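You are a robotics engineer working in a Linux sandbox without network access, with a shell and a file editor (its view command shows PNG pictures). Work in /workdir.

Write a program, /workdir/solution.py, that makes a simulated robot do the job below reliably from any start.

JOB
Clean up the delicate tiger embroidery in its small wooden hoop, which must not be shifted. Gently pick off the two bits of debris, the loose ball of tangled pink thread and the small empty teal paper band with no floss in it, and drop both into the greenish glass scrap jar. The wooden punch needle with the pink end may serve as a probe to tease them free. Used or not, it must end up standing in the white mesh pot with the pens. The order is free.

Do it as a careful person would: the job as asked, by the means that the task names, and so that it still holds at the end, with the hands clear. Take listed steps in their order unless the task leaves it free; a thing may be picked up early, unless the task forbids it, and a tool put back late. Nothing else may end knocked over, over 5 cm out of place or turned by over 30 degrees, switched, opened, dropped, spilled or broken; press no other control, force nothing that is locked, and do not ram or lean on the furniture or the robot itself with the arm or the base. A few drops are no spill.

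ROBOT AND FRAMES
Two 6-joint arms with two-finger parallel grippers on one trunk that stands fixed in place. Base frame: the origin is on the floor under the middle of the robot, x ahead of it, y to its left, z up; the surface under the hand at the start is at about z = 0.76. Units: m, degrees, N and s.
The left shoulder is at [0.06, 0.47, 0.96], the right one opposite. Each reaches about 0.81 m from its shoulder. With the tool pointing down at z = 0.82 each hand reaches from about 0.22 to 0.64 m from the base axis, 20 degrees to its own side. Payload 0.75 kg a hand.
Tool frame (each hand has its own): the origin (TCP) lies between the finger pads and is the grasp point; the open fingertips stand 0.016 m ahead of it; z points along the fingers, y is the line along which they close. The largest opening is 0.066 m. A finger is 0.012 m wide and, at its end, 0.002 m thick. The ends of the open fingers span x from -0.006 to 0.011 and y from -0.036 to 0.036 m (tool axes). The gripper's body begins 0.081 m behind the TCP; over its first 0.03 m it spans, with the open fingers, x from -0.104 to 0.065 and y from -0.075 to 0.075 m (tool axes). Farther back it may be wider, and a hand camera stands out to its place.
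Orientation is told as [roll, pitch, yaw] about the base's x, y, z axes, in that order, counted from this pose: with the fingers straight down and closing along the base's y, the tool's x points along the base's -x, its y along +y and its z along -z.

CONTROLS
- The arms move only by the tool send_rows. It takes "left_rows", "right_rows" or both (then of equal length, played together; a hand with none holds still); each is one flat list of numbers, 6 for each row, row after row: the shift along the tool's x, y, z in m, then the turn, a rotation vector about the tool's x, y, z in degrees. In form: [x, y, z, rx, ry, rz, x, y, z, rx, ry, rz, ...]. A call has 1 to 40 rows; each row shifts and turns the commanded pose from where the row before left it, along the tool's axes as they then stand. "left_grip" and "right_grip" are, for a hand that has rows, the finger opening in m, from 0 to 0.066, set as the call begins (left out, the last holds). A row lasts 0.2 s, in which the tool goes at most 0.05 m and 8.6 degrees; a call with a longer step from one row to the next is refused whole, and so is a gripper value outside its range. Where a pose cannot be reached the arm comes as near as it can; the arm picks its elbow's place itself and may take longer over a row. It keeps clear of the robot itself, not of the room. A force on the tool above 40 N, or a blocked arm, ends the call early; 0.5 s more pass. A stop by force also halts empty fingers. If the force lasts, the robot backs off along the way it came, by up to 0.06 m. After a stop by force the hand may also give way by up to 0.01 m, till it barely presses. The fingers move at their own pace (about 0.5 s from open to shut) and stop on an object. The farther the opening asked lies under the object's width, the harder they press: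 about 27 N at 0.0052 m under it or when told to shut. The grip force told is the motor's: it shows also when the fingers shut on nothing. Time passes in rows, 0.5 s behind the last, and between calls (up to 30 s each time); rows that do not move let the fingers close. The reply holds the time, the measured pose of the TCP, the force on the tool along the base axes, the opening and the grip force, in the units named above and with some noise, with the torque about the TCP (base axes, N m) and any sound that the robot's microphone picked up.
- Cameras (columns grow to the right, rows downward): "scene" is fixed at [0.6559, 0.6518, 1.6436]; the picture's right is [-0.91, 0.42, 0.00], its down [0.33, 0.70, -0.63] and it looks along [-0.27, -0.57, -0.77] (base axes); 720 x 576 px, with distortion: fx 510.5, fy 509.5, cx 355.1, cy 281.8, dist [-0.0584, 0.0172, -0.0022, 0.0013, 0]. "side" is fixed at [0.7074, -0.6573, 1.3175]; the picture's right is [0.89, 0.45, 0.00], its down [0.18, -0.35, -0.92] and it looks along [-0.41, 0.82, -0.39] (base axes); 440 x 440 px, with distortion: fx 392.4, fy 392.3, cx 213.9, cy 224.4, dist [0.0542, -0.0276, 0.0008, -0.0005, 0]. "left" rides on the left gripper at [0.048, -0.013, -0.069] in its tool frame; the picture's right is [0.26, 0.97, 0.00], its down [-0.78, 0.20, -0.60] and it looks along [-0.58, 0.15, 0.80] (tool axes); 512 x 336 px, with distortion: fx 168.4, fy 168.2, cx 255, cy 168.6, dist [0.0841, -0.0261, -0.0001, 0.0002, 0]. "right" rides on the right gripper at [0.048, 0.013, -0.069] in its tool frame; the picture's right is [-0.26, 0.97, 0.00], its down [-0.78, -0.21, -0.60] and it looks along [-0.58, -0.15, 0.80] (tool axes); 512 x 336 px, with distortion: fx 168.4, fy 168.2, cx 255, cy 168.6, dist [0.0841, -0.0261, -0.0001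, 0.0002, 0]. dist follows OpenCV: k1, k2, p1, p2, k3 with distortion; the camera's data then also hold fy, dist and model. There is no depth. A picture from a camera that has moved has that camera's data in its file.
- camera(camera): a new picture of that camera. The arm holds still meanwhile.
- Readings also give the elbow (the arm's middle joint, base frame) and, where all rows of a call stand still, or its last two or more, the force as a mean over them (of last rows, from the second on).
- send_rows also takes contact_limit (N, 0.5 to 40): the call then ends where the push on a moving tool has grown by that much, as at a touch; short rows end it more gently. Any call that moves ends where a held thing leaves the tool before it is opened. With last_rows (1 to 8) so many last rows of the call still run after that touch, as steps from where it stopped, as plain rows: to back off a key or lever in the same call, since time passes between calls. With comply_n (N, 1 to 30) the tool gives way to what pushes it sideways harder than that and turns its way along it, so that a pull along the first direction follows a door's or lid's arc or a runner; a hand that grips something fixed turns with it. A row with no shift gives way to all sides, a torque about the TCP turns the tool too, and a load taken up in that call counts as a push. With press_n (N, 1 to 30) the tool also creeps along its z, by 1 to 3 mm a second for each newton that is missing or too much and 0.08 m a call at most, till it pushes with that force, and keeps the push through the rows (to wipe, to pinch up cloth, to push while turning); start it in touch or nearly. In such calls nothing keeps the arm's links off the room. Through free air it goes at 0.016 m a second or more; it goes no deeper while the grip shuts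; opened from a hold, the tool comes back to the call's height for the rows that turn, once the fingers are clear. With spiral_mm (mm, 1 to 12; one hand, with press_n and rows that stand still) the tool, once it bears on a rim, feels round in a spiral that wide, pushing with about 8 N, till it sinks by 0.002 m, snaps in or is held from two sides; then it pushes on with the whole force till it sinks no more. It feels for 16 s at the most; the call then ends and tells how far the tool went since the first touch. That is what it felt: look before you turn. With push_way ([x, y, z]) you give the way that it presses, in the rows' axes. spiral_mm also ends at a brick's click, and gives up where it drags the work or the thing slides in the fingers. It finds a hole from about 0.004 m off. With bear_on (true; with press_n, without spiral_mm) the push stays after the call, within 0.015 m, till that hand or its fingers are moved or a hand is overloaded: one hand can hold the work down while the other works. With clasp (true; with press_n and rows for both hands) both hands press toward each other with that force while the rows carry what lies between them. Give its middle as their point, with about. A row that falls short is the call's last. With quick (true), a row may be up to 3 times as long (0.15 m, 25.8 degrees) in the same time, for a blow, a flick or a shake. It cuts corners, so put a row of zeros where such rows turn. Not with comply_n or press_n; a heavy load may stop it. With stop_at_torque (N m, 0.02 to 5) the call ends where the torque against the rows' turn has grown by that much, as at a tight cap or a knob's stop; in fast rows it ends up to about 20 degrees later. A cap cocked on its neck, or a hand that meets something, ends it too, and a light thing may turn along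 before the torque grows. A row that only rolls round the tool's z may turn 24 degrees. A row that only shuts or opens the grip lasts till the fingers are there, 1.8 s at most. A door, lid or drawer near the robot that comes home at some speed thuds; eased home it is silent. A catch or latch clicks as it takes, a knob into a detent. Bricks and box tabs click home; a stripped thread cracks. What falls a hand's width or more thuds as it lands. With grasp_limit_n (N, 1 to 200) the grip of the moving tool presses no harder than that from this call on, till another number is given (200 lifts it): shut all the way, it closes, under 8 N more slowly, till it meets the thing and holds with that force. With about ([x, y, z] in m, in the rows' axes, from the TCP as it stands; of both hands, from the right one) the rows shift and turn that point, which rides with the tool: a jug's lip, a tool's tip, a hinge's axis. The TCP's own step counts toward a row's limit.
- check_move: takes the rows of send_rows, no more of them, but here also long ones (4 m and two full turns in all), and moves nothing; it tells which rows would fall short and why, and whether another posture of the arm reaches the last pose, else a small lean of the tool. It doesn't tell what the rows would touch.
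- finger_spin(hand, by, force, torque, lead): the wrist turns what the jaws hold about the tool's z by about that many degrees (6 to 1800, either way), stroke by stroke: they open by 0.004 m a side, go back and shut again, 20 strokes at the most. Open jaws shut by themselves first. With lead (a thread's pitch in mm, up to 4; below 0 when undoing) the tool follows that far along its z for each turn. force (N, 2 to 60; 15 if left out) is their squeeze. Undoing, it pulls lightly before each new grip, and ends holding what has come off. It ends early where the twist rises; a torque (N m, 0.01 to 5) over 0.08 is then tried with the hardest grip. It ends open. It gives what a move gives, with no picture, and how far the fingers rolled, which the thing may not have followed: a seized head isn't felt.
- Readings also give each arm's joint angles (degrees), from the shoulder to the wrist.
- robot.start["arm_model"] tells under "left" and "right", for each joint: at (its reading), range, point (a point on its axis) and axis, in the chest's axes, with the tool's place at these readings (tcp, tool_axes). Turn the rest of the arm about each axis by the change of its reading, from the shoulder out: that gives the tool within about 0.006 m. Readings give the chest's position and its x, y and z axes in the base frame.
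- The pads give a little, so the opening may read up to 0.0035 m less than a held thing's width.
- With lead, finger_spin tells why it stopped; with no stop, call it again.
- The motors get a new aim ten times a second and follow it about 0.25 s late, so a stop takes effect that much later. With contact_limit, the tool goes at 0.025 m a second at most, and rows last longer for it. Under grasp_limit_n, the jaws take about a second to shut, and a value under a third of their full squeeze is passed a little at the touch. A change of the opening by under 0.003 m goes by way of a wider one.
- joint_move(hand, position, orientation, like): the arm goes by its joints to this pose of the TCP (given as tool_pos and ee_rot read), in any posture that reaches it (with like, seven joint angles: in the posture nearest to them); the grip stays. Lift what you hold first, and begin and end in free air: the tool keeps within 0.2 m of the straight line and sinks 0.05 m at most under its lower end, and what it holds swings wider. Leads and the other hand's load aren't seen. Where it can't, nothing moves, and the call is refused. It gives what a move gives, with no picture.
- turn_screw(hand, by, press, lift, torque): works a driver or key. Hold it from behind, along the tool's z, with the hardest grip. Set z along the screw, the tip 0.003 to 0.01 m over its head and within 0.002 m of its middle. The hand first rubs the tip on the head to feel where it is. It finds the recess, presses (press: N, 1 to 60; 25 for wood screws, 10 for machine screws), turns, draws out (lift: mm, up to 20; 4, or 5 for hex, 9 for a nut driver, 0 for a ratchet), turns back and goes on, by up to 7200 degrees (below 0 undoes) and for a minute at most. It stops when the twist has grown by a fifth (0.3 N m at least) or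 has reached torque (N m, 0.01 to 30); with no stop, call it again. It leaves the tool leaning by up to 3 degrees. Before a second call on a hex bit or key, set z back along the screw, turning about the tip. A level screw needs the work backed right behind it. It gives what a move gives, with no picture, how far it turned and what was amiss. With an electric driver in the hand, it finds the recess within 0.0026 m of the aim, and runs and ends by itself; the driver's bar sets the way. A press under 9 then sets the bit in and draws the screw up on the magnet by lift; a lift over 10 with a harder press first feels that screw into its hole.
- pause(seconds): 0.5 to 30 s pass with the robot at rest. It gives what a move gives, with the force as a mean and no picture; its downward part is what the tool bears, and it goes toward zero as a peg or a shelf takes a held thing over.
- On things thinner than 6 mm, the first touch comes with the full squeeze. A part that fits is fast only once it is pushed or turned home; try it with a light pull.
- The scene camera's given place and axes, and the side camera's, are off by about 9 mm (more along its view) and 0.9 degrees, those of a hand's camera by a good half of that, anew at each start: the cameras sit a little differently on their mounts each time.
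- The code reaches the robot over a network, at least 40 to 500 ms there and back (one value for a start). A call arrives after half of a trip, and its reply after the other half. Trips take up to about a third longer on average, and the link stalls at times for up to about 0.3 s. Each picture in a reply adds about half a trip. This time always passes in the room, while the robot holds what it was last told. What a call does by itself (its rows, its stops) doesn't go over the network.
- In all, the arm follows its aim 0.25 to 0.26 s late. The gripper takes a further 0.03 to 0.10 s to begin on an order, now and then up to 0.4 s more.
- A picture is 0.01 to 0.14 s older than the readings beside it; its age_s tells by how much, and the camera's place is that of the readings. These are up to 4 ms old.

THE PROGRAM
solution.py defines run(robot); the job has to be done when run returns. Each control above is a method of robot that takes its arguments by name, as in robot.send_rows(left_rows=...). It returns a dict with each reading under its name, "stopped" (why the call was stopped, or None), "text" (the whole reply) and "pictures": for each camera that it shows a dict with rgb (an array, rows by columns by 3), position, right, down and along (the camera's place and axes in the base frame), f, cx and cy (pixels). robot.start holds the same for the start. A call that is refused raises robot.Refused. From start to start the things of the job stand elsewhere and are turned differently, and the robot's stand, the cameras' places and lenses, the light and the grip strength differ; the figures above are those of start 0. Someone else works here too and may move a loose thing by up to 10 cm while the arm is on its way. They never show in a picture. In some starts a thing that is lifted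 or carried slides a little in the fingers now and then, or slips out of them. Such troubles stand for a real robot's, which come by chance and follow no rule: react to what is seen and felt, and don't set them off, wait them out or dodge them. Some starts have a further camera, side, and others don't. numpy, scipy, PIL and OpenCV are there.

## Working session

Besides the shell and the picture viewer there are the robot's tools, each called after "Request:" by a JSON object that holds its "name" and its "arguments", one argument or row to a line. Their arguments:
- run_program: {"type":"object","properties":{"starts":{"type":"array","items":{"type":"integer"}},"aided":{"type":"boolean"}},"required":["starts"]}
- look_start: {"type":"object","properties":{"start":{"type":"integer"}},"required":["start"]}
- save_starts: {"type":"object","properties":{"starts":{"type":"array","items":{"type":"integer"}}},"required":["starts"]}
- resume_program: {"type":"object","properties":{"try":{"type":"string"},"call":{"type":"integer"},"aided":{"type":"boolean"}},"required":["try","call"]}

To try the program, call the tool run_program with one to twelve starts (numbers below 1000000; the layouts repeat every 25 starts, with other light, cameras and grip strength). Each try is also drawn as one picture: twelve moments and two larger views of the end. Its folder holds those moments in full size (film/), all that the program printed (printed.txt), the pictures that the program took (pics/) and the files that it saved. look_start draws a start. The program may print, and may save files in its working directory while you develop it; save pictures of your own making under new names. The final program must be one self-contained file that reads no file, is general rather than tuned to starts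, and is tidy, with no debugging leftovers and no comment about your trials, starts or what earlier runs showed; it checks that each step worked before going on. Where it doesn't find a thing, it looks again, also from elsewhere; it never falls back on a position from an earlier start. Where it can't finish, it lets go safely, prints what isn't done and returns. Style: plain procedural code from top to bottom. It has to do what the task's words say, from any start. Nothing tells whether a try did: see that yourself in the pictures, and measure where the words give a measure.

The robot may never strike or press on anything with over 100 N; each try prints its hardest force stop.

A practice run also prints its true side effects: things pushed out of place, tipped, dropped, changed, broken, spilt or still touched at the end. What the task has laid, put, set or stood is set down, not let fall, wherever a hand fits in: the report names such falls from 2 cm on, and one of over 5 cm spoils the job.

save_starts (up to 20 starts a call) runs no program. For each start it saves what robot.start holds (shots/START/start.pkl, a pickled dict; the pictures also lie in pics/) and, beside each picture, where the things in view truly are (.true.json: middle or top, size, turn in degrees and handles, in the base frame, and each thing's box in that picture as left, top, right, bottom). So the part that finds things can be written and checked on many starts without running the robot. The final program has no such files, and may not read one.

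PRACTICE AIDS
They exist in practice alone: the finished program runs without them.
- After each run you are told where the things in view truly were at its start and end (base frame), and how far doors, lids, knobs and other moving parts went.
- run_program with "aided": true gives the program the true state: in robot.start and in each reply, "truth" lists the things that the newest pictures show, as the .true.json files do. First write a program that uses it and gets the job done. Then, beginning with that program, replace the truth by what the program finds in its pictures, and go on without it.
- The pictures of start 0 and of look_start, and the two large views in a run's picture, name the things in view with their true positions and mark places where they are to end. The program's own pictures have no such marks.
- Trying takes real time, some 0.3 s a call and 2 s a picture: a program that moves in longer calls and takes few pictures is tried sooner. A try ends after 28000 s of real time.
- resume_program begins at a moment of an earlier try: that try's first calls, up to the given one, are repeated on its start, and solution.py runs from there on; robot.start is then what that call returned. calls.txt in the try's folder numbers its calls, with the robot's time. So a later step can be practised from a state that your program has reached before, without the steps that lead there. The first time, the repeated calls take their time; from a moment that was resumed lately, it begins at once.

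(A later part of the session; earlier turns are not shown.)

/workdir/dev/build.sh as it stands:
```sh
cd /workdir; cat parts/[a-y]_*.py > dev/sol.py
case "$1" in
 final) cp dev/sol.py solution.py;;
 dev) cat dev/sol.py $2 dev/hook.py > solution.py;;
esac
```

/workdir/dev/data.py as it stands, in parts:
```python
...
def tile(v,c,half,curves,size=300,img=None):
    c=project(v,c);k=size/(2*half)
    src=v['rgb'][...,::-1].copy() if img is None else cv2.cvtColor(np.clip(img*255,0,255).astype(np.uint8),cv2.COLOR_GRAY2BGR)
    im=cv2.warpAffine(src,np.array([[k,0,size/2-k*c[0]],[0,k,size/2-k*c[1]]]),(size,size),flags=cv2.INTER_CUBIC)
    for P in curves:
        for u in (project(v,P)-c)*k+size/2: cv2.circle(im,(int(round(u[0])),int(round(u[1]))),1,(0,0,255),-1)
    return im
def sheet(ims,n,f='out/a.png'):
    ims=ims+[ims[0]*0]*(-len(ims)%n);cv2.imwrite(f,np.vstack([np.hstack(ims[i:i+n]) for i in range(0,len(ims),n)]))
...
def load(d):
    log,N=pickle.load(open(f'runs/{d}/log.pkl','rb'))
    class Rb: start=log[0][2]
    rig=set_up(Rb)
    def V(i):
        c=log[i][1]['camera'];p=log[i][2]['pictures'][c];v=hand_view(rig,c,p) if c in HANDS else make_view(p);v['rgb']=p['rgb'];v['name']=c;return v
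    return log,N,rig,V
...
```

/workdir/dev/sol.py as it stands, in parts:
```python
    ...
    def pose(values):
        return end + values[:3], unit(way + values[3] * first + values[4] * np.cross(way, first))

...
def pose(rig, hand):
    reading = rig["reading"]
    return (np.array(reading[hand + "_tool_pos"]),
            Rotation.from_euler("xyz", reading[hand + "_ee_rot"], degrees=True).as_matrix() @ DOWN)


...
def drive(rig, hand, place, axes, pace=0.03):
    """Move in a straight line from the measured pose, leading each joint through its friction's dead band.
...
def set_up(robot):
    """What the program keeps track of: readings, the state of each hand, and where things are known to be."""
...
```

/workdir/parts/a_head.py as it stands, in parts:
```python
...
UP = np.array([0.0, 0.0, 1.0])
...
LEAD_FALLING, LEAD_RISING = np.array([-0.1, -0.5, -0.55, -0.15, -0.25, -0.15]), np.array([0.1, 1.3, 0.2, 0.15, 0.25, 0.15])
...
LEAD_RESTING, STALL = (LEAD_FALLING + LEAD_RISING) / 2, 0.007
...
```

```bash
cd /workdir && cat runs/025_start6/notes.txt | cut -c1-260
```

```text
17 off 0.065 0.0554 [-0.005 -0.0058 0]
20 off 0.028 0.01865 [-0.0002 -0.0067 0]
23 off 0.009 0.01022 [-0.0002 -0.0023 0]
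33 down thread tangle 0.007525 [0.002 -0.002 0.0021] [-7.505 21.4 36.29 -6.251 66.9 4.146]
34 shut thread tangle 0.007325 0.0209
42 jar [-0.004 -0.0032 0.0028] 0.5942
47 in jar thread tangle 147 0.8259 [-0.0383 0.032 0.2572]
58 off 0.065 0.06276 [0.0002 -0.0111 0]
61 off 0.028 0.02165 [-0.0044 -0.009 0]
64 off 0.009 0.007491 [-0.0019 -0.0024 0]
70 down paper band 0.01379 [0.0023 -0.0029 0.0106] [-13.84 24.18 41.22 2.805 62.49 -37.73]
71 shut paper band 0.01429 0.0001
78 down paper band 0.01379 [0.0018 -0.0017 0.0106] [-13.77 24.21 41.26 2.901 62.68 -37.71]
79 shut paper band 0.01589 0
90 down paper band 0.0001913 [-0.0013 -0.0008 -0.003] [-13.75 22.91 41.29 2.901 62.49 -37.62]
91 shut paper band 9.135e-05 0.0258
99 jar [-0.0037 -0.0016 -0.0007] 0.6166
104 in jar paper band 242 0.8224 [-0.0387 0.0286 0.2543]
107 lying 1.165 {end:[0.4838 0.0002 0.7626] way:[-0.9997 -0.0085 -0.0241] rating:[1]}
113 pens (([-0.0176 -0.0261 0.006] [0.0079 0.048 0.1244]) ([0.0033 0.0313 0.006] [-0.0147 -0.0464 0.1234]))
114 hand right {end:[0.4862 -0.0019 0.769] way:[-0.9999 -0.0169 0]} [10.92 11.84]
119 lying 1.2 {end:[0.4798 0.0159 0.762] way:[-0.9878 -0.0175 0.1549] rating:[0.9]}
119 off 0.13 0.1186 [-0.0798 -0.0638 0] [10 -5.4 -0.6] [51.1 40.26 52.36 2.177 66.74 50.56]
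122 lying 1.2 {end:[0.4789 0.0179 0.766] way:[-0.998 0.0088 0.063] rating:[0.8286]}
122 off 0.06 0.0595 [-0.0429 -0.0238 0] [10.4 -8.4 -1.9] [51.71 28.27 42.26 -0.5537 62.67 53.05]
127 lying 0.6286 {end:[0.479 0.0194 0.7701] way:[-0.9995 0.0199 -0.0244] rating:[0.5143]}
127 off 0.028 0.02615 [0.0042 -0.0006 0] [10.4 -10 -2.5] [50.16 13.13 18.53 -1.601 70.3 52.1]
130 lying 0.7714 {end:[0.48 0.0197 0.7702] way:[-0.9998 0.0171 -0.0144] rating:[0.4]}
130 off 0.008 -0.0003235 [-0.0008 -0.0002 0] [9.3 -9.3 -2.3] [50.52 13.77 24.73 -1.845 66.04 52.62]
141 down [-0 0.0026 0.0053]
142 shut [0 0.0031 0.0052] 0.0168
143 in hand {end:[-0.0071 -0 0.0175] way:[0.9872 0 -0.1593]}
143 plan (0.009689 [0.012 -0.003 0.012] 0.007089 0.006069 [-15 6] 18.21)
152 held {end:[0.0402 -0.0241 0.2508] way:[-0.1569 -0.0251 -0.9873] rating:[0.7429 0.9143 0.8714 0.8571]}
152 drift [0.0025 -0.0157 -0.0118] [-0.0502 -0.0493 0.0067]
152 stage [0.125 0.105 0.05] 0.1133 0.02149 [0.0081 -0.0243 0.1124] [74.04 50.37 89.93 -92.84 91.1 129.3]
159 held {end:[0.0351 -0.0104 0.2473] way:[-0.0963 0.0324 -0.9948] rating:[0.9286 0.9286 0.7714 0.9]}
159 drift [-0.0002 0.0003 0.0019] [0.0019 0.0007 -0.0002]
159 stage [0.105 0.05] 0.1085 0.001254 [0.0108 -0.0032 0.1079] [75.06 46.6 86.27 -93.5 94.1 133.3]
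166 held {end:[0.031 -0.0078 0.1889] way:[-0.0923 0.0348 -0.9951] rating:[0.8857 0.9286 0.7714 0.8857]}
166 drift [-0.0001 -0.0015 0.0004] [0.0037 0.003 -0.0002]
166 stage [0.05] 0.04996 0.002365 [0.0072 -0.0004 0.0495] [75.69 38.56 85.4 -92.45 95.02 140.4]
174 in [-0 -0.0004 -0.0005] [-1.237 0.5632 0.1742]
184 standing 0.8592 [0.024 -0.02 0.002] [0 -0.1644 -0.9864]
```

```bash
cd /workdir && python3 - <<'E'
import pickle,sys
log,N=pickle.load(open('runs/025_start4/log.pkl','rb'))
for i in range(33,41): print(i,log[i][2].get('time'),log[i][2].get('left_ft_force'),log[i][2].get('left_moment'))
print(log[37][2]['text'])
for t in log[23][2]['truth']: print(t)
E
sed -n 30,45p runs/025_start4/calls.txt | cut -c1-150
cat > dev/main4.py <<'E'


def run(robot):
    rig = set_up(robot); h = "left"; rig["shut"][h] = True
    rig["lead"][h] = LEAD_RESTING.copy()
    def show(tag):
        r = robot.camera(camera="left")
        print(tag, pose(rig, h)[0], rig["reading"]["left_ft_force"], [(t["name"][:6], t["centre"], t.get("tilt")) for t in r["truth"] if t["name"] in ("tiger embroidery hoop", "thread tangle") and t["centre"][0]>.55])
    show("start")
    for i in range(12):
        p, a = pose(rig, h)
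        drive(rig, h, p + 0.008 * UP, a, 0.004)
        show(i)
E
sh dev/build.sh dev dev/main4.py
```

```text
33 43.4 [-4.1, -0.3, 5.4] [0.14, 0.37, -0.04]
34 44.4 [6.7, -1.4, 0.9] [0.12, 0.15, -0.01]
35 47.0 [-11.5, 2.4, -0.5] [-0.01, -0.25, 0.0]
36 49.2 [-0.7, -0.4, -8.5] [-0.12, -0.35, 0.02]
37 50.7 [15.4, -3.0, 7.8] [0.18, 0.97, 0.06]
38 52.3 [4.5, -1.0, 4.7] [0.11, 0.36, 0.02]
39 54.2 [-30.5, 4.9, -6.8] [-0.09, -0.38, -0.04]
40 58.0 [15.8, -8.7, -0.5] [-0.17, -0.38, -0.05]
time: 50.7
left_tool_pos: [0.6538, 0.3687, 0.8764]
left_ee_rot: [1.2, -10.6, -10.1]
left_ft_force: [15.4, -3.0, 7.8]
left_moment: [0.18, 0.97, 0.06]
left_grip_width: 0.0178
left_finger_force: 3.6
left_joint angles: [10.1, 49.8, 0.0, 46.9, -1.2, 72.7, 0.3]
left_elbow: [0.3228, 0.4245, 1.1063]
right_tool_pos: [0.3201, -0.4722, 1.0509]
right_ee_rot: [1.5, 0.2, -0.2]
right_ft_force: [-4.0, 0.5, -4.2]
right_moment: [-0.02, -0.37, 0.0]
right_grip_width: 0.0663
right_finger_force: 0.0
right_joint angles: [-1.7, -18.5, 0.0, 111.0, 1.5, 87.8, -1.5]
right_elbow: [0.0228, -0.4701, 1.2613]
left joints allow a turn about the tool's z of: [170.0, -170.0]
chest position: [-0.0002, 0.0002, 0.9601]
chest axes: [[1.0, 0.0, 0.0], [0.0, 1.0, 0.0], [0.0, 0.0, 1.0]]
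stops so far: 1, the hardest at 40 N
stopped in row 5 (left hand): the force on the tool passed its limit at 40 N (the readings are from after the stop); the commanded pose is now the measured one
{'name': 'thread tangle', 'centre': [0.654, 0.37, 0.781], 'size': [0.026, 0.026, 0.017], 'yaw': 67.0, 'tilt': 170, 'foot_top_z': [0.77, 0.793]}
{'name': 'scrap jar', 'centre': [0.434, 0.245, 0.803], 'size': [0.074, 0.072, 0.086], 'yaw': 135.0, 'tilt': 0, 'foot_top_z': [0.76, 0.846]}
{'name': 'empty skein band', 'centre': [0.646, 0.329, 0.775], 'size': [0.029, 0.02, 0.006], 'yaw': -90.0, 'tilt': 0, 'foot_top_z': [0.771, 0.778]}
{'name': 'punch needle', 'centre': [0.414, 0.02, 0.769], 'size': [0.019, 0.019, 0.128], 'yaw': -90.0, 'tilt': 89, 'foot_top_z': [0.757, 0.78], 'handles': [[0.425, 0.02, 0.769]]}
{'name': 'pen pot', 'centre': [0.35, -0.1, 0.809], 'size': [0.08, 0.08, 0.098], 'yaw': -90.0, 'tilt': 0, 'foot_top_z': [0.76, 0.858]}
{'name': 'tiger embroidery hoop', 'centre': [0.664, 0.351, 0.767], 'size': [0.108, 0.116, 0.013], 'yaw': -90.0, 'tilt': 0, 'foot_top_z': [0.76, 0.773]}
{'name': 'parked thread', 'centre': [0.643, 0.385, 0.776], 'corners': [[0.649, 0.382, 0.778], [0.636, 0.394, 0.773], [0.636, 0.394, 0.773], [0.643, 0.377, 0.772]], 'top_z': 0.778}
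{'name': 'parked thread', 'centre': [0.639, 0.387, 0.772], 'corners': [[0.648, 0.362, 0.773], [0.64, 0.4, 0.773], [0.619, 0.405, 0.767], [0.64, 0.355, 0.772]], 'top_z': 0.779}
{'name': 'parked thread', 'centre': [0.659, 0.397, 0.772], 'corners': [[0.669, 0.408, 0.765], [0.653, 0.406, 0.774], [0.658, 0.37, 0.773], [0.658, 0.37, 0.773]], 'top_z': 0.774}
{'name': 'parked thread', 'centre': [0.642, 0.395, 0.773], 'corners': [[0.65, 0.422, 0.763], [0.65, 0.422, 0.763], [0.639, 0.366, 0.772], [0.642, 0.367, 0.773]], 'top_z': 0.783}
{'name': 'parked thread', 'centre': [0.645, 0.398, 0.773], 'corners': [[0.667, 0.408, 0.768], [0.611, 0.406, 0.765], [0.611, 0.406, 0.765], [0.657, 0.369, 0.773]], 'top_z': 0.781}
{'name': 'linen cloth', 'centre': [0.636, 0.384, 0.764], 'corners': [[0.731, 0.359, 0.76], [0.691, 0.483, 0.76], [0.559, 0.36, 0.764], [0.598, 0.289, 0.762]], 'top_z': 0.788}
{'name': 'parked thread', 'centre': [0.604, 0.368, 0.771], 'corners': [[0.616, 0.357, 0.772], [0.593, 0.376, 0.764], [0.593, 0.376, 0.764], [0.616, 0.357, 0.772]], 'top_z': 0.774}
{'name': 'hoop thumb screw', 'centre': [0.721, 0.375, 0.769], 'moves': 'turns', 'axis': [-0.48, 0.88, 0.0], 'pivot': [0.709, 0.398, 0.769], 'now': -0.0, 'shut_open': [-360.0, 360.0]}
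{'name': 'parked thread', 'centre': [0.627, 0.303, 0.772], 'corners': [[0.638, 0.312, 0.774], [0.635, 0.32, 0.772], [0.61, 0.295, 0.768], [0.61, 0.295, 0.768]], 'top_z': 0.776}
{'name': 'parked thread', 'centre': [0.631, 0.3, 0.772], 'corners': [[0.652, 0.307, 0.772], [0.652, 0.307, 0.772], [0.609, 0.296, 0.77], [0.609, 0.296, 0.77]], 'top_z': 0.775}
30 40.6 s send_rows
31 41.5 s send_rows
32 42.5 s send_rows
33 43.4 s send_rows
34 44.4 s send_rows
35 47.0 s send_rows
36 49.2 s send_rows
37 50.7 s send_rows
38 52.3 s pause
39 54.2 s send_rows
40 58.0 s send_rows
41 58.0 s camera
42 60.5 s send_rows
43 60.5 s camera
44 62.6 s send_rows
45 62.7 s camera
```

Request:
{"name": "resume_program", "arguments": {
  "try": "025_start4",
  "call": 35,
  "aided": true
}}

```text
start 4: the program ran to its end; ended at 68 s after 28 calls; force stops 0; side effects: tangle pink is still touched; picture: runs/026_start4/film.png
truly, at the start (base frame, m): thread tangle middle [0.654, 0.37, 0.781], turned 67.0 degrees; scrap jar middle [0.434, 0.245, 0.803], turned 135.0 degrees; empty skein band middle [0.646, 0.329, 0.775], turned -90.0 degrees; punch needle middle [0.414, 0.02, 0.769], turned -90.0 degrees; pen pot middle [0.35, -0.1, 0.809], turned -90.0 degrees; tiger embroidery hoop middle [0.664, 0.351, 0.767], turned -90.0 degrees; pen middle [0.343, -0.09, 0.823], turned 71.0 degrees; pen middle [0.35, -0.107, 0.823], turned -109.0 degrees; thread tangle middle [0.43, 0.228, 0.772], turned 135.0 degrees; thread tangle middle [0.422, 0.257, 0.772], turned 135.0 degrees; practice hoop middle [0.59, -0.048, 0.765], turned -70.0 degrees; floss cone middle [0.565, -0.22, 0.824], turned -90.0 degrees
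truly, at the end (base frame, m): thread tangle middle [0.651, 0.37, 0.869], turned 69.0 degrees; scrap jar middle [0.434, 0.245, 0.803], turned 135.0 degrees; empty skein band middle [0.646, 0.329, 0.775], turned -90.0 degrees; punch needle middle [0.414, 0.02, 0.769], turned -90.0 degrees; pen pot middle [0.35, -0.1, 0.809], turned -90.0 degrees; tiger embroidery hoop middle [0.664, 0.351, 0.767], turned -90.0 degrees; parked thread middle [0.637, 0.386, 0.773]; parked thread middle [0.642, 0.395, 0.773]; parked thread middle [0.645, 0.399, 0.773]; parked thread middle [0.604, 0.368, 0.771]; linen cloth middle [0.636, 0.384, 0.764]; parked thread middle [0.695, 0.331, 0.772]; parked thread middle [0.627, 0.303, 0.772]; parked thread middle [0.694, 0.317, 0.77]; parked thread middle [0.629, 0.3, 0.772]; hoop thumb screw middle [0.721, 0.375, 0.769], turned to -0.0 degrees (shut -360.0, open 360.0)
truly, parts that move: winder crank turns from 0 (shut) to 360 (open) degrees: 0 at the start, 0 to 0 on the way, 0 at the end; winder chuck turns from 0 (shut) to 360 (open) degrees: 0 at the start, 0 to 0 on the way, 0 at the end; hoop thumb screw turns from -360 (shut) to 360 (open) degrees: -0 at the start, -0 to -0 on the way, -0 at the end
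start [0.6538 0.3686 0.7962] [1.6, -0.1, 0.5] [('thread', [0.655, 0.369, 0.781], 170), ('tiger ', [0.664, 0.351, 0.767], 0)]
0 [0.6507 0.3694 0.796 ] [1.4, 0.6, -7.3] [('thread', [0.651, 0.37, 0.782], 170), ('tiger ', [0.664, 0.351, 0.767], 0)]
1 [0.6502 0.3694 0.8013] [7.1, -2.2, -7.9] [('thread', [0.651, 0.37, 0.787], 170), ('tiger ', [0.664, 0.351, 0.767], 0)]
2 [0.6497 0.3693 0.8094] [-0.2, 0.3, -7.6] [('thread', [0.65, 0.37, 0.795], 170), ('tiger ', [0.664, 0.351, 0.767], 0)]
3 [0.6508 0.3691 0.8182] [0.2, 0.1, -8.1] [('thread', [0.651, 0.369, 0.804], 170), ('tiger ', [0.664, 0.351, 0.767], 0)]
4 [0.6507 0.3692 0.8278] [-2.0, -0.8, -8.8] [('thread', [0.651, 0.369, 0.813], 170), ('tiger ', [0.664, 0.351, 0.767], 0)]
5 [0.6503 0.369  0.8362] [3.2, -1.1, -8.6] [('thread', [0.651, 0.369, 0.822], 170), ('tiger ', [0.664, 0.351, 0.767], 0)]
6 [0.6498 0.3693 0.8436] [-0.7, -0.2, -9.1] [('thread', [0.65, 0.37, 0.829], 170), ('tiger ', [0.664, 0.351, 0.767], 0)]
7 [0.6505 0.3691 0.8518] [2.9, -0.9, -8.3] [('thread', [0.651, 0.37, 0.838], 170), ('tiger ', [0.664, 0.351, 0.767], 0)]
8 [0.6497 0.3692 0.8586] [0.6, -0.1, -8.5] [('thread', [0.65, 0.37, 0.844], 170), ('tiger ', [0.664, 0.351, 0.767], 0)]
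9 [0.6503 0.3693 0.8673] [-0.4, -0.2, -7.5] [('thread', [0.651, 0.37, 0.853], 170), ('tiger ', [0.664, 0.351, 0.767], 0)]
10 [0.6501 0.3691 0.8754] [0.5, -0.9, -7.8] [('thread', [0.651, 0.37, 0.861], 170), ('tiger ', [0.664, 0.351, 0.767], 0)]
11 [0.6503 0.3692 0.8832] [0.3, 0.3, -7.4] [('thread', [0.651, 0.37, 0.869], 170), ('tiger ', [0.664, 0.351, 0.767], 0)]
```

```bash
cd /workdir && ls runs/025_start4/film runs/025_start4/pics | head -40; cat > dev/t22.py <<'E'
from data import *
log,N,rig,V=load('025_start4')
ims=[]
for i in (11,17,20,23):
    v=V(i); ims.append(tile(v,np.array([.654,.36,.775]),{11:60,17:90,20:130,23:150}[i],[],500))
sheet(ims,2)
E
python3 dev/t22.py
```

```text
runs/025_start4/film:
00_0s.png
01_10s.png
02_38s.png
03_65s.png
04_100s.png
05_128s.png
06_183s.png
07_227s.png
08_318s.png
09_387s.png
10_464s.png
11_476s.png

runs/025_start4/pics:
000_left.json
000_left.png
000_right.json
000_right.png
000_scene.json
000_scene.png
000_side.json
000_side.png
004_scene.json
004_scene.png
005_scene.json
005_scene.png
006_scene.json
006_scene.png
007_scene.json
007_scene.png
008_side.json
008_side.png
013_left.json
013_left.png
021_left.json
021_left.png
024_left.json
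024_left.png
028_left.json
```

View /workdir/out/a.png

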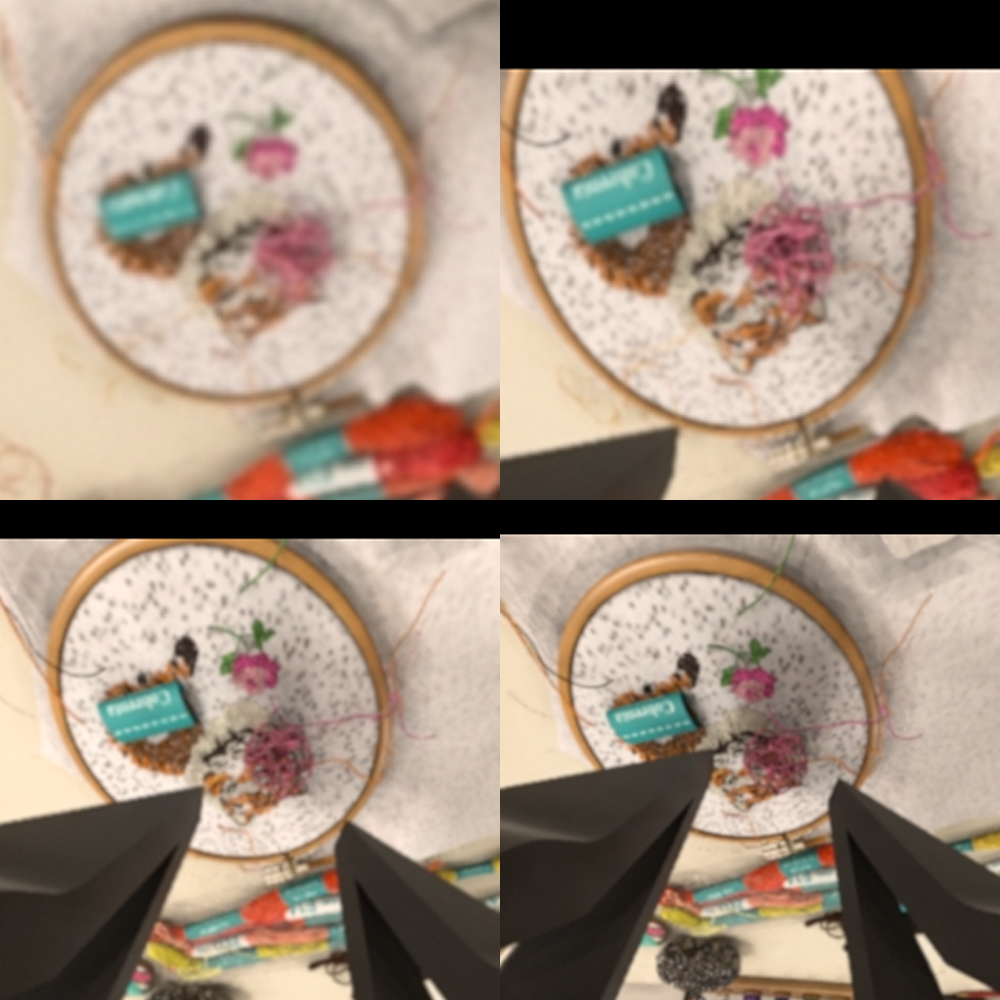

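View /workdir/runs/025_start4/film.png

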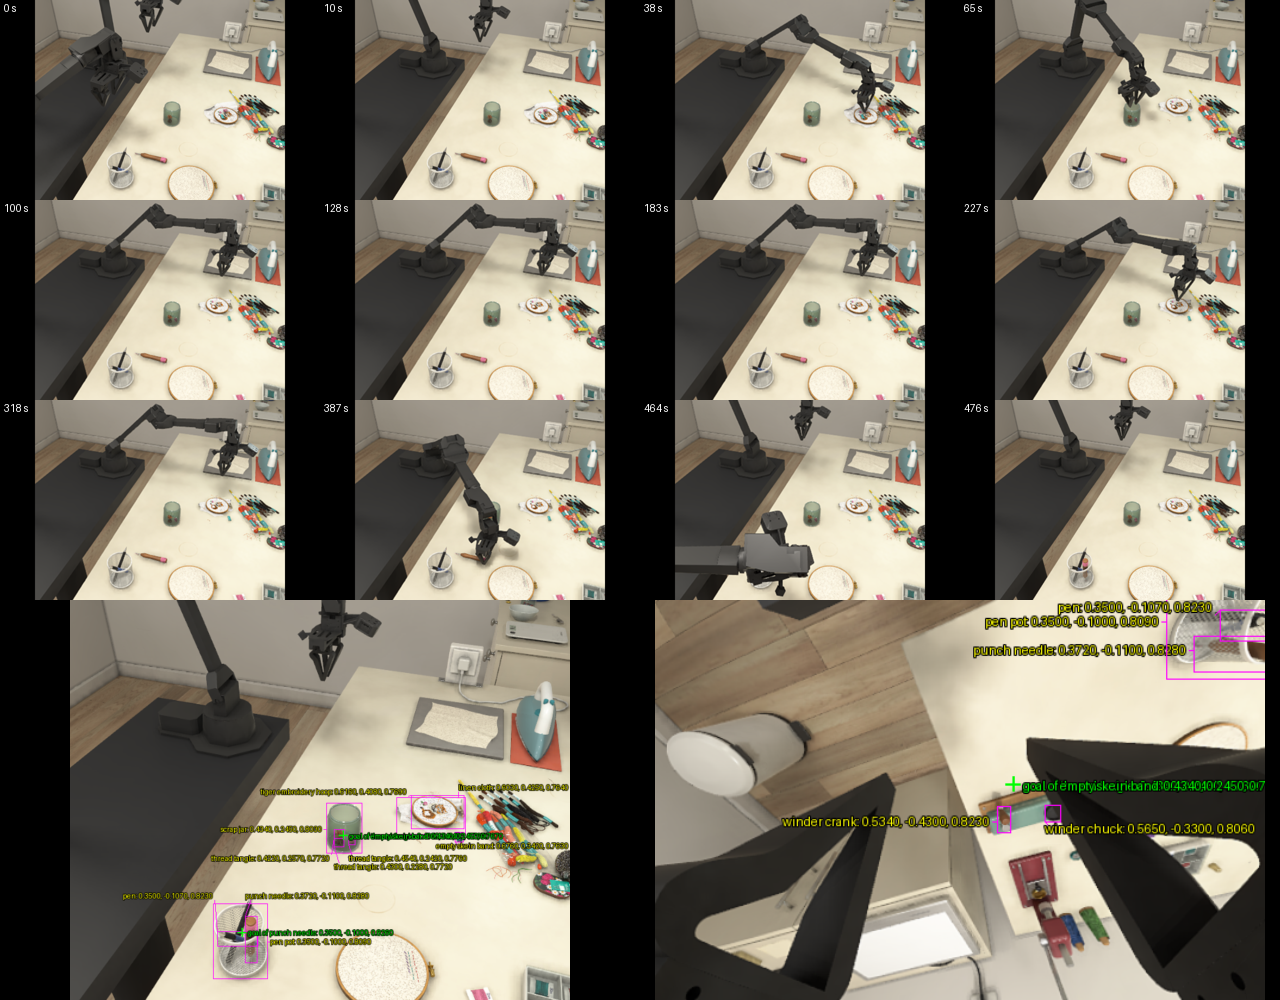

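```bash
cd /workdir && cat > dev/main4.py <<'E'


def run(robot):
    rig = set_up(robot); h = "left"; rig["shut"][h] = True
    rig["lead"][h] = LEAD_RISING * [0, 1, 0, 0, 1, 0] + LEAD_FALLING * [0, 0, 1, 0, 0, 0]
    def show(tag):
        r = robot.camera(camera="left")
        print(tag, pose(rig, h)[0], rig["reading"]["left_ft_force"], [(t["name"][:6], t["centre"], t.get("tilt")) for t in r["truth"] if t["name"] in ("tiger embroidery hoop", "thread tangle") and t["centre"][0]>.55], [t["top_z"] for t in r["truth"] if t["name"] == "parked thread"])
    show("start")
    p, a = pose(rig, h)
    drive(rig, h, np.r_[p[:2], .96], a)
    show("up")
E
sh dev/build.sh dev dev/main4.py; python3 - <<'E'
import pickle,numpy as np
np.set_printoptions(suppress=True,precision=4,linewidth=200)
log,N=pickle.load(open('/workdir/runs/025_start4/log.pkl','rb'))
for i in (36,37,39): print(np.reshape(log[i][1]['left_rows'],(-1,6)))
for i in (41,):
  for t in log[i][2]['truth']:
    if t['name'] in('parked thread','linen cloth','tiger embroidery hoop'): print(t)
E
```

```text
[[-0.0064  0.0003 -0.0155 -0.0036 -1.0248 -0.0222]
 [-0.0009  0.0001 -0.0049 -0.0002  0.     -0.0001]
 [-0.0009  0.0001 -0.0049 -0.      0.     -0.    ]
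 [-0.0009  0.0001 -0.0049  0.0001  0.      0.    ]
 [-0.0009  0.0001 -0.0049  0.0003  0.      0.0001]
 [-0.0009  0.0001 -0.0049  0.0005  0.      0.0001]
 [ 0.      0.      0.      0.      0.      0.    ]
 [ 0.      0.      0.      0.      0.      0.    ]]
[[-0.0033  0.0004 -0.0202 -0.0152  0.     -0.0024]
 [-0.0033  0.0004 -0.0202 -0.0098  0.     -0.0022]
 [-0.0033  0.0004 -0.0201 -0.0046  0.     -0.0016]
 [-0.0033  0.0004 -0.0201  0.0006  0.     -0.0007]
 [-0.0033  0.0004 -0.0201  0.0056  0.      0.0006]
 [ 0.0009  0.     -0.0017  0.017   1.7996  0.1897]
 [-0.0032  0.0004 -0.0201  0.0154 -0.0001  0.004 ]
 [ 0.      0.      0.      0.      0.      0.    ]
 [ 0.      0.      0.      0.      0.      0.    ]]
[[-0.0087  0.0006 -0.0327 -0.011  -1.5997 -0.0363]
 [-0.003   0.0003 -0.0167 -0.0037  0.     -0.0008]
 [-0.003   0.0003 -0.0167  0.0004  0.     -0.0002]
 [ 0.0013 -0.      0.0018  0.006   1.7997  0.0351]
 [-0.003   0.0003 -0.0167  0.0084 -0.      0.0016]
 [ 0.      0.      0.      0.      0.      0.    ]
 [ 0.      0.      0.      0.      0.      0.    ]]
{'name': 'tiger embroidery hoop', 'centre': [0.616, 0.408, 0.769], 'size': [0.108, 0.116, 0.013], 'yaw': -100.0, 'tilt': 3, 'foot_top_z': [0.758, 0.78]}
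{'name': 'linen cloth', 'centre': [0.603, 0.425, 0.764], 'corners': [[0.686, 0.41, 0.762], [0.663, 0.473, 0.771], [0.525, 0.395, 0.769], [0.611, 0.336, 0.76]], 'top_z': 0.776}
{'name': 'parked thread', 'centre': [0.604, 0.454, 0.777], 'corners': [[0.619, 0.477, 0.767], [0.619, 0.477, 0.767], [0.594, 0.426, 0.776], [0.598, 0.427, 0.778]], 'top_z': 0.787}
{'name': 'parked thread', 'centre': [0.607, 0.456, 0.781], 'corners': [[0.628, 0.463, 0.772], [0.573, 0.468, 0.781], [0.573, 0.468, 0.781], [0.613, 0.426, 0.777]], 'top_z': 0.79}
```

Request:
{"name": "resume_program", "arguments": {
  "try": "025_start4",
  "call": 36,
  "aided": true
}}

```text
start 4: the program ran to its end; ended at 52 s after 6 calls; force stops 0; side effects: tangle pink is still touched; tangle pink does not stay where it was left; picture: runs/027_start4/film.png
truly, at the start (base frame, m): thread tangle middle [0.654, 0.37, 0.781], turned 67.0 degrees; scrap jar middle [0.434, 0.245, 0.803], turned 135.0 degrees; empty skein band middle [0.646, 0.329, 0.775], turned -90.0 degrees; punch needle middle [0.414, 0.02, 0.769], turned -90.0 degrees; pen pot middle [0.35, -0.1, 0.809], turned -90.0 degrees; tiger embroidery hoop middle [0.664, 0.351, 0.767], turned -90.0 degrees; pen middle [0.343, -0.09, 0.823], turned 71.0 degrees; pen middle [0.35, -0.107, 0.823], turned -109.0 degrees; thread tangle middle [0.43, 0.228, 0.772], turned 135.0 degrees; thread tangle middle [0.422, 0.257, 0.772], turned 135.0 degrees; practice hoop middle [0.59, -0.048, 0.765], turned -70.0 degrees; floss cone middle [0.565, -0.22, 0.824], turned -90.0 degrees
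truly, at the end (base frame, m): thread tangle middle [0.651, 0.37, 0.952], turned 68.0 degrees; scrap jar middle [0.434, 0.245, 0.803], turned 135.0 degrees; empty skein band middle [0.646, 0.329, 0.775], turned -90.0 degrees; punch needle middle [0.414, 0.02, 0.769], turned -90.0 degrees; pen pot middle [0.35, -0.1, 0.809], turned -90.0 degrees; tiger embroidery hoop middle [0.664, 0.351, 0.767], turned -90.0 degrees; parked thread middle [0.638, 0.386, 0.773]; parked thread middle [0.645, 0.398, 0.773]; parked thread middle [0.642, 0.395, 0.772]; linen cloth middle [0.636, 0.384, 0.764]; hoop thumb screw middle [0.721, 0.375, 0.769], turned to -0.0 degrees (shut -360.0, open 360.0); floss skein middle [0.77, 0.372, 0.768], turned -90.0 degrees; flame floss skein middle [0.756, 0.359, 0.768], turned -90.0 degrees; short floss hank middle [0.758, 0.413, 0.765], turned -90.0 degrees; salmon floss skein middle [0.782, 0.379, 0.768], turned -90.0 degrees; butter floss skein middle [0.692, 0.504, 0.766], turned -90.0 degrees
truly, parts that move: hoop thumb screw turns from -360 (shut) to 360 (open) degrees: -0 at the start, -0 to -0 on the way, -0 at the end
start [0.6513 0.369  0.8182] [8.1, -1.4, -7.4] [('thread', [0.652, 0.37, 0.804], 170), ('tiger ', [0.664, 0.351, 0.767], 0)] [0.779, 0.779, 0.781, 0.781, 0.774, 0.774, 0.776, 0.775]
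up [0.65   0.3693 0.9665] [-30.4, 6.0, -7.6] [('thread', [0.651, 0.37, 0.952], 170), ('tiger ', [0.664, 0.351, 0.767], 0)] [0.779, 0.781, 0.781]
```

```bash
cd /workdir && cat > dev/t23.py <<'E'
import pickle,glob,numpy as np
for f in sorted(glob.glob('runs/01[5-9]*/log.pkl')+glob.glob('runs/02[0-5]*/log.pkl')):
    try: log,N=pickle.load(open(f,'rb'))
    except Exception as e: continue
    sh=[n for n in N if n[1]=='shut' and n[2]=='thread tangle'] if N else []
    if not sh: continue
    def threads(i):
        out=[]
        for t in log[i][2].get('truth',[]):
            if t['name']=='parked thread' and t['centre'][1]>hy+.02 and t['centre'][0]>.62: out.append(([round(1e3*c) for c in np.array(t['centre'])-[0,hy-.351,0]],round(t['top_z']*1e3)))
        return sorted(out)
    hy=[t['centre'][1] for t in log[0][2]['truth'] if t['name']=='tiger embroidery hoop'][0]
    cams=[i for i,l in enumerate(log) if l[0]=='camera' and l[1]['camera']=='left']
    before=max(i for i in cams if i<sh[0][0]); after=[i for i in cams if i>sh[-1][0]+10 and len(threads(i))>=3]
    print(f[5:-8],[(round(n[3]*1e3,1),n[4]) for n in sh]); print('   ',threads(before)); print('   ',after and threads(after[min(1,len(after)-1)]))
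E
python3 dev/t23.py; python3 - <<'E'
import pickle,glob
log,N=pickle.load(open('/workdir/runs/026_start4/log.pkl','rb'))
for t in log[1][2]['truth']:
    if t['name']=='parked thread': print(t)
import json
print(open(glob.glob('/workdir/shots/4/pics/000_scene.true.json')[0]).read()[:600])
E
```

```text
{'name': 'parked thread', 'centre': [0.644, 0.384, 0.777], 'corners': [[0.65, 0.38, 0.778], [0.64, 0.395, 0.776], [0.64, 0.395, 0.776], [0.643, 0.377, 0.772]], 'top_z': 0.779}
{'name': 'parked thread', 'centre': [0.638, 0.386, 0.773], 'corners': [[0.648, 0.362, 0.773], [0.639, 0.4, 0.774], [0.619, 0.404, 0.767], [0.64, 0.355, 0.772]], 'top_z': 0.779}
{'name': 'parked thread', 'centre': [0.642, 0.395, 0.773], 'corners': [[0.651, 0.422, 0.763], [0.651, 0.422, 0.763], [0.639, 0.366, 0.772], [0.642, 0.367, 0.773]], 'top_z': 0.782}
{'name': 'parked thread', 'centre': [0.659, 0.397, 0.772], 'corners': [[0.669, 0.408, 0.765], [0.653, 0.406, 0.774], [0.658, 0.37, 0.773], [0.658, 0.37, 0.773]], 'top_z': 0.774}
{'name': 'parked thread', 'centre': [0.645, 0.398, 0.773], 'corners': [[0.667, 0.408, 0.768], [0.611, 0.406, 0.765], [0.611, 0.406, 0.765], [0.657, 0.369, 0.773]], 'top_z': 0.781}
{'name': 'parked thread', 'centre': [0.604, 0.368, 0.771], 'corners': [[0.616, 0.357, 0.772], [0.593, 0.376, 0.764], [0.593, 0.376, 0.764], [0.616, 0.357, 0.772]], 'top_z': 0.774}
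{'name': 'parked thread', 'centre': [0.627, 0.303, 0.772], 'corners': [[0.638, 0.312, 0.774], [0.635, 0.32, 0.772], [0.61, 0.295, 0.768], [0.61, 0.295, 0.768]], 'top_z': 0.776}
{'name': 'parked thread', 'centre': [0.631, 0.3, 0.772], 'corners': [[0.652, 0.307, 0.772], [0.652, 0.307, 0.772], [0.609, 0.296, 0.77], [0.609, 0.296, 0.77]], 'top_z': 0.775}
{"time_s": 0.0, "things": [{"name": "thread tangle", "centre": [0.654, 0.37, 0.781], "size": [0.026, 0.026, 0.017], "yaw": 67.0, "tilt": 170, "foot_top_z": [0.77, 0.793], "box": [541, 313, 557, 324]}, {"name": "scrap jar", "centre": [0.434, 0.245, 0.803], "size": [0.074, 0.072, 0.086], "yaw": 135.0, "tilt": 0, "foot_top_z": [0.76, 0.846], "box": [369, 292, 420, 364]}, {"name": "empty skein band", "centre": [0.646, 0.329, 0.775], "size": [0.029, 0.02, 0.006], "yaw": -90.0, "tilt": 0, "foot_top_z": [0.771, 0.778], "box": [535, 330, 546, 344]}, {"name": "punch needle", "centre": [0.414, 0.02, 0.7Traceback (most recent call last):
  File "/workdir/dev/t23.py", line 5, in <module>
    sh=[n for n in N if n[1]=='shut' and n[2]=='thread tangle'] if N else []
                                         ^^^^^^^^^^^^^^^^^^^^^
ValueError: The truth value of an array with more than one element is ambiguous. Use a.any() or a.all()
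```

```bash
cd /workdir && sed -i "s/n\[1\]=='shut' and n\[2\]=='thread tangle'/n[1]=='shut' and str(n[2])=='thread tangle'/" dev/t23.py && python3 dev/t23.py
```

```text
Traceback (most recent call last):
  File "/workdir/dev/t23.py", line 15, in <module>
    print(f[5:-8],[(round(n[3]*1e3,1),n[4]) for n in sh]); print('   ',threads(before)); print('   ',after and threads(after[min(1,len(after)-1)]))
                    ~~~~~^^^^^^^^^^^^
TypeError: type numpy.ndarray doesn't define __round__ method
```

```bash
cd /workdir && sed -i "s/\[(round(n\[3\]\*1e3,1),n\[4\]) for n in sh\]/[(np.round(np.ravel(n[3])[-1]*1e3,1).item(),n[4]) for n in sh]/" dev/t23.py && python3 dev/t23.py
```

```text
016_start1 [(-2.0, 0.0201)]
    [([639, 387, 772], 779), ([642, 395, 773], 783), ([643, 385, 776], 778), ([645, 398, 773], 781), ([659, 397, 772], 774)]
    [([638, 387, 773], 779), ([642, 395, 773], 783), ([646, 398, 773], 780)]
016_start17 [(-0.8, 0.0193)]
    [([638, 386, 772], 779), ([642, 395, 773], 783), ([643, 384, 776], 778), ([645, 398, 773], 781), ([659, 396, 772], 774)]
    [([640, 386, 772], 779), ([641, 396, 773], 779), ([645, 394, 772], 781)]
022_start2 [(5.9, 0.0202)]
    [([638, 386, 772], 779), ([642, 395, 773], 783), ([643, 384, 776], 778), ([645, 398, 773], 781), ([659, 396, 772], 774)]
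    [([639, 386, 773], 779), ([642, 395, 773], 782), ([645, 398, 773], 781)]
022_start4 [(3.7, 0.0192)]
    [([639, 387, 772], 779), ([642, 395, 773], 783), ([643, 385, 776], 778), ([645, 398, 773], 781), ([659, 397, 772], 774)]
    [([643, 389, 775], 781), ([647, 395, 774], 784), ([647, 397, 778], 791)]
022_start5 [(3.9, 0.0214)]
    [([639, 387, 772], 779), ([642, 395, 773], 783), ([643, 385, 776], 778), ([645, 398, 773], 781), ([659, 397, 772], 774)]
    [([638, 387, 773], 779), ([642, 395, 773], 783), ([645, 398, 773], 781)]
022_start6 [(2.6, 0.0216)]
    [([639, 387, 773], 779), ([643, 385, 776], 779), ([644, 395, 772], 781), ([645, 398, 773], 780), ([659, 397, 772], 774)]
    [([638, 387, 773], 779), ([644, 396, 772], 781), ([645, 399, 773], 781)]
022_start7 [(5.8, 0.0208)]
    [([639, 387, 772], 779), ([642, 395, 773], 783), ([643, 385, 776], 778), ([645, 398, 773], 781), ([659, 397, 772], 774)]
    [([638, 387, 773], 779), ([642, 395, 773], 782), ([645, 399, 773], 781)]
022_start8 [(2.6, 0.0211)]
    [([638, 386, 772], 779), ([642, 395, 773], 783), ([643, 384, 776], 778), ([645, 398, 773], 781), ([659, 396, 772], 774)]
    [([640, 394, 775], 785), ([644, 388, 774], 783), ([644, 398, 773], 781)]
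025_start4 [(5.8, 0.019)]
    [([639, 387, 772], 779), ([642, 395, 773], 783), ([643, 385, 776], 778), ([645, 398, 773], 781), ([659, 397, 772], 774)]
    [([643, 381, 773], 777), ([652, 377, 779], 787), ([656, 381, 777], 783)]
025_start6 [(7.3, 0.0209)]
    [([639, 387, 772], 779), ([642, 395, 773], 783), ([643, 385, 776], 778), ([645, 398, 773], 781), ([659, 397, 772], 774)]
    [([638, 388, 772], 779), ([643, 396, 773], 782), ([646, 400, 773], 781)]
```

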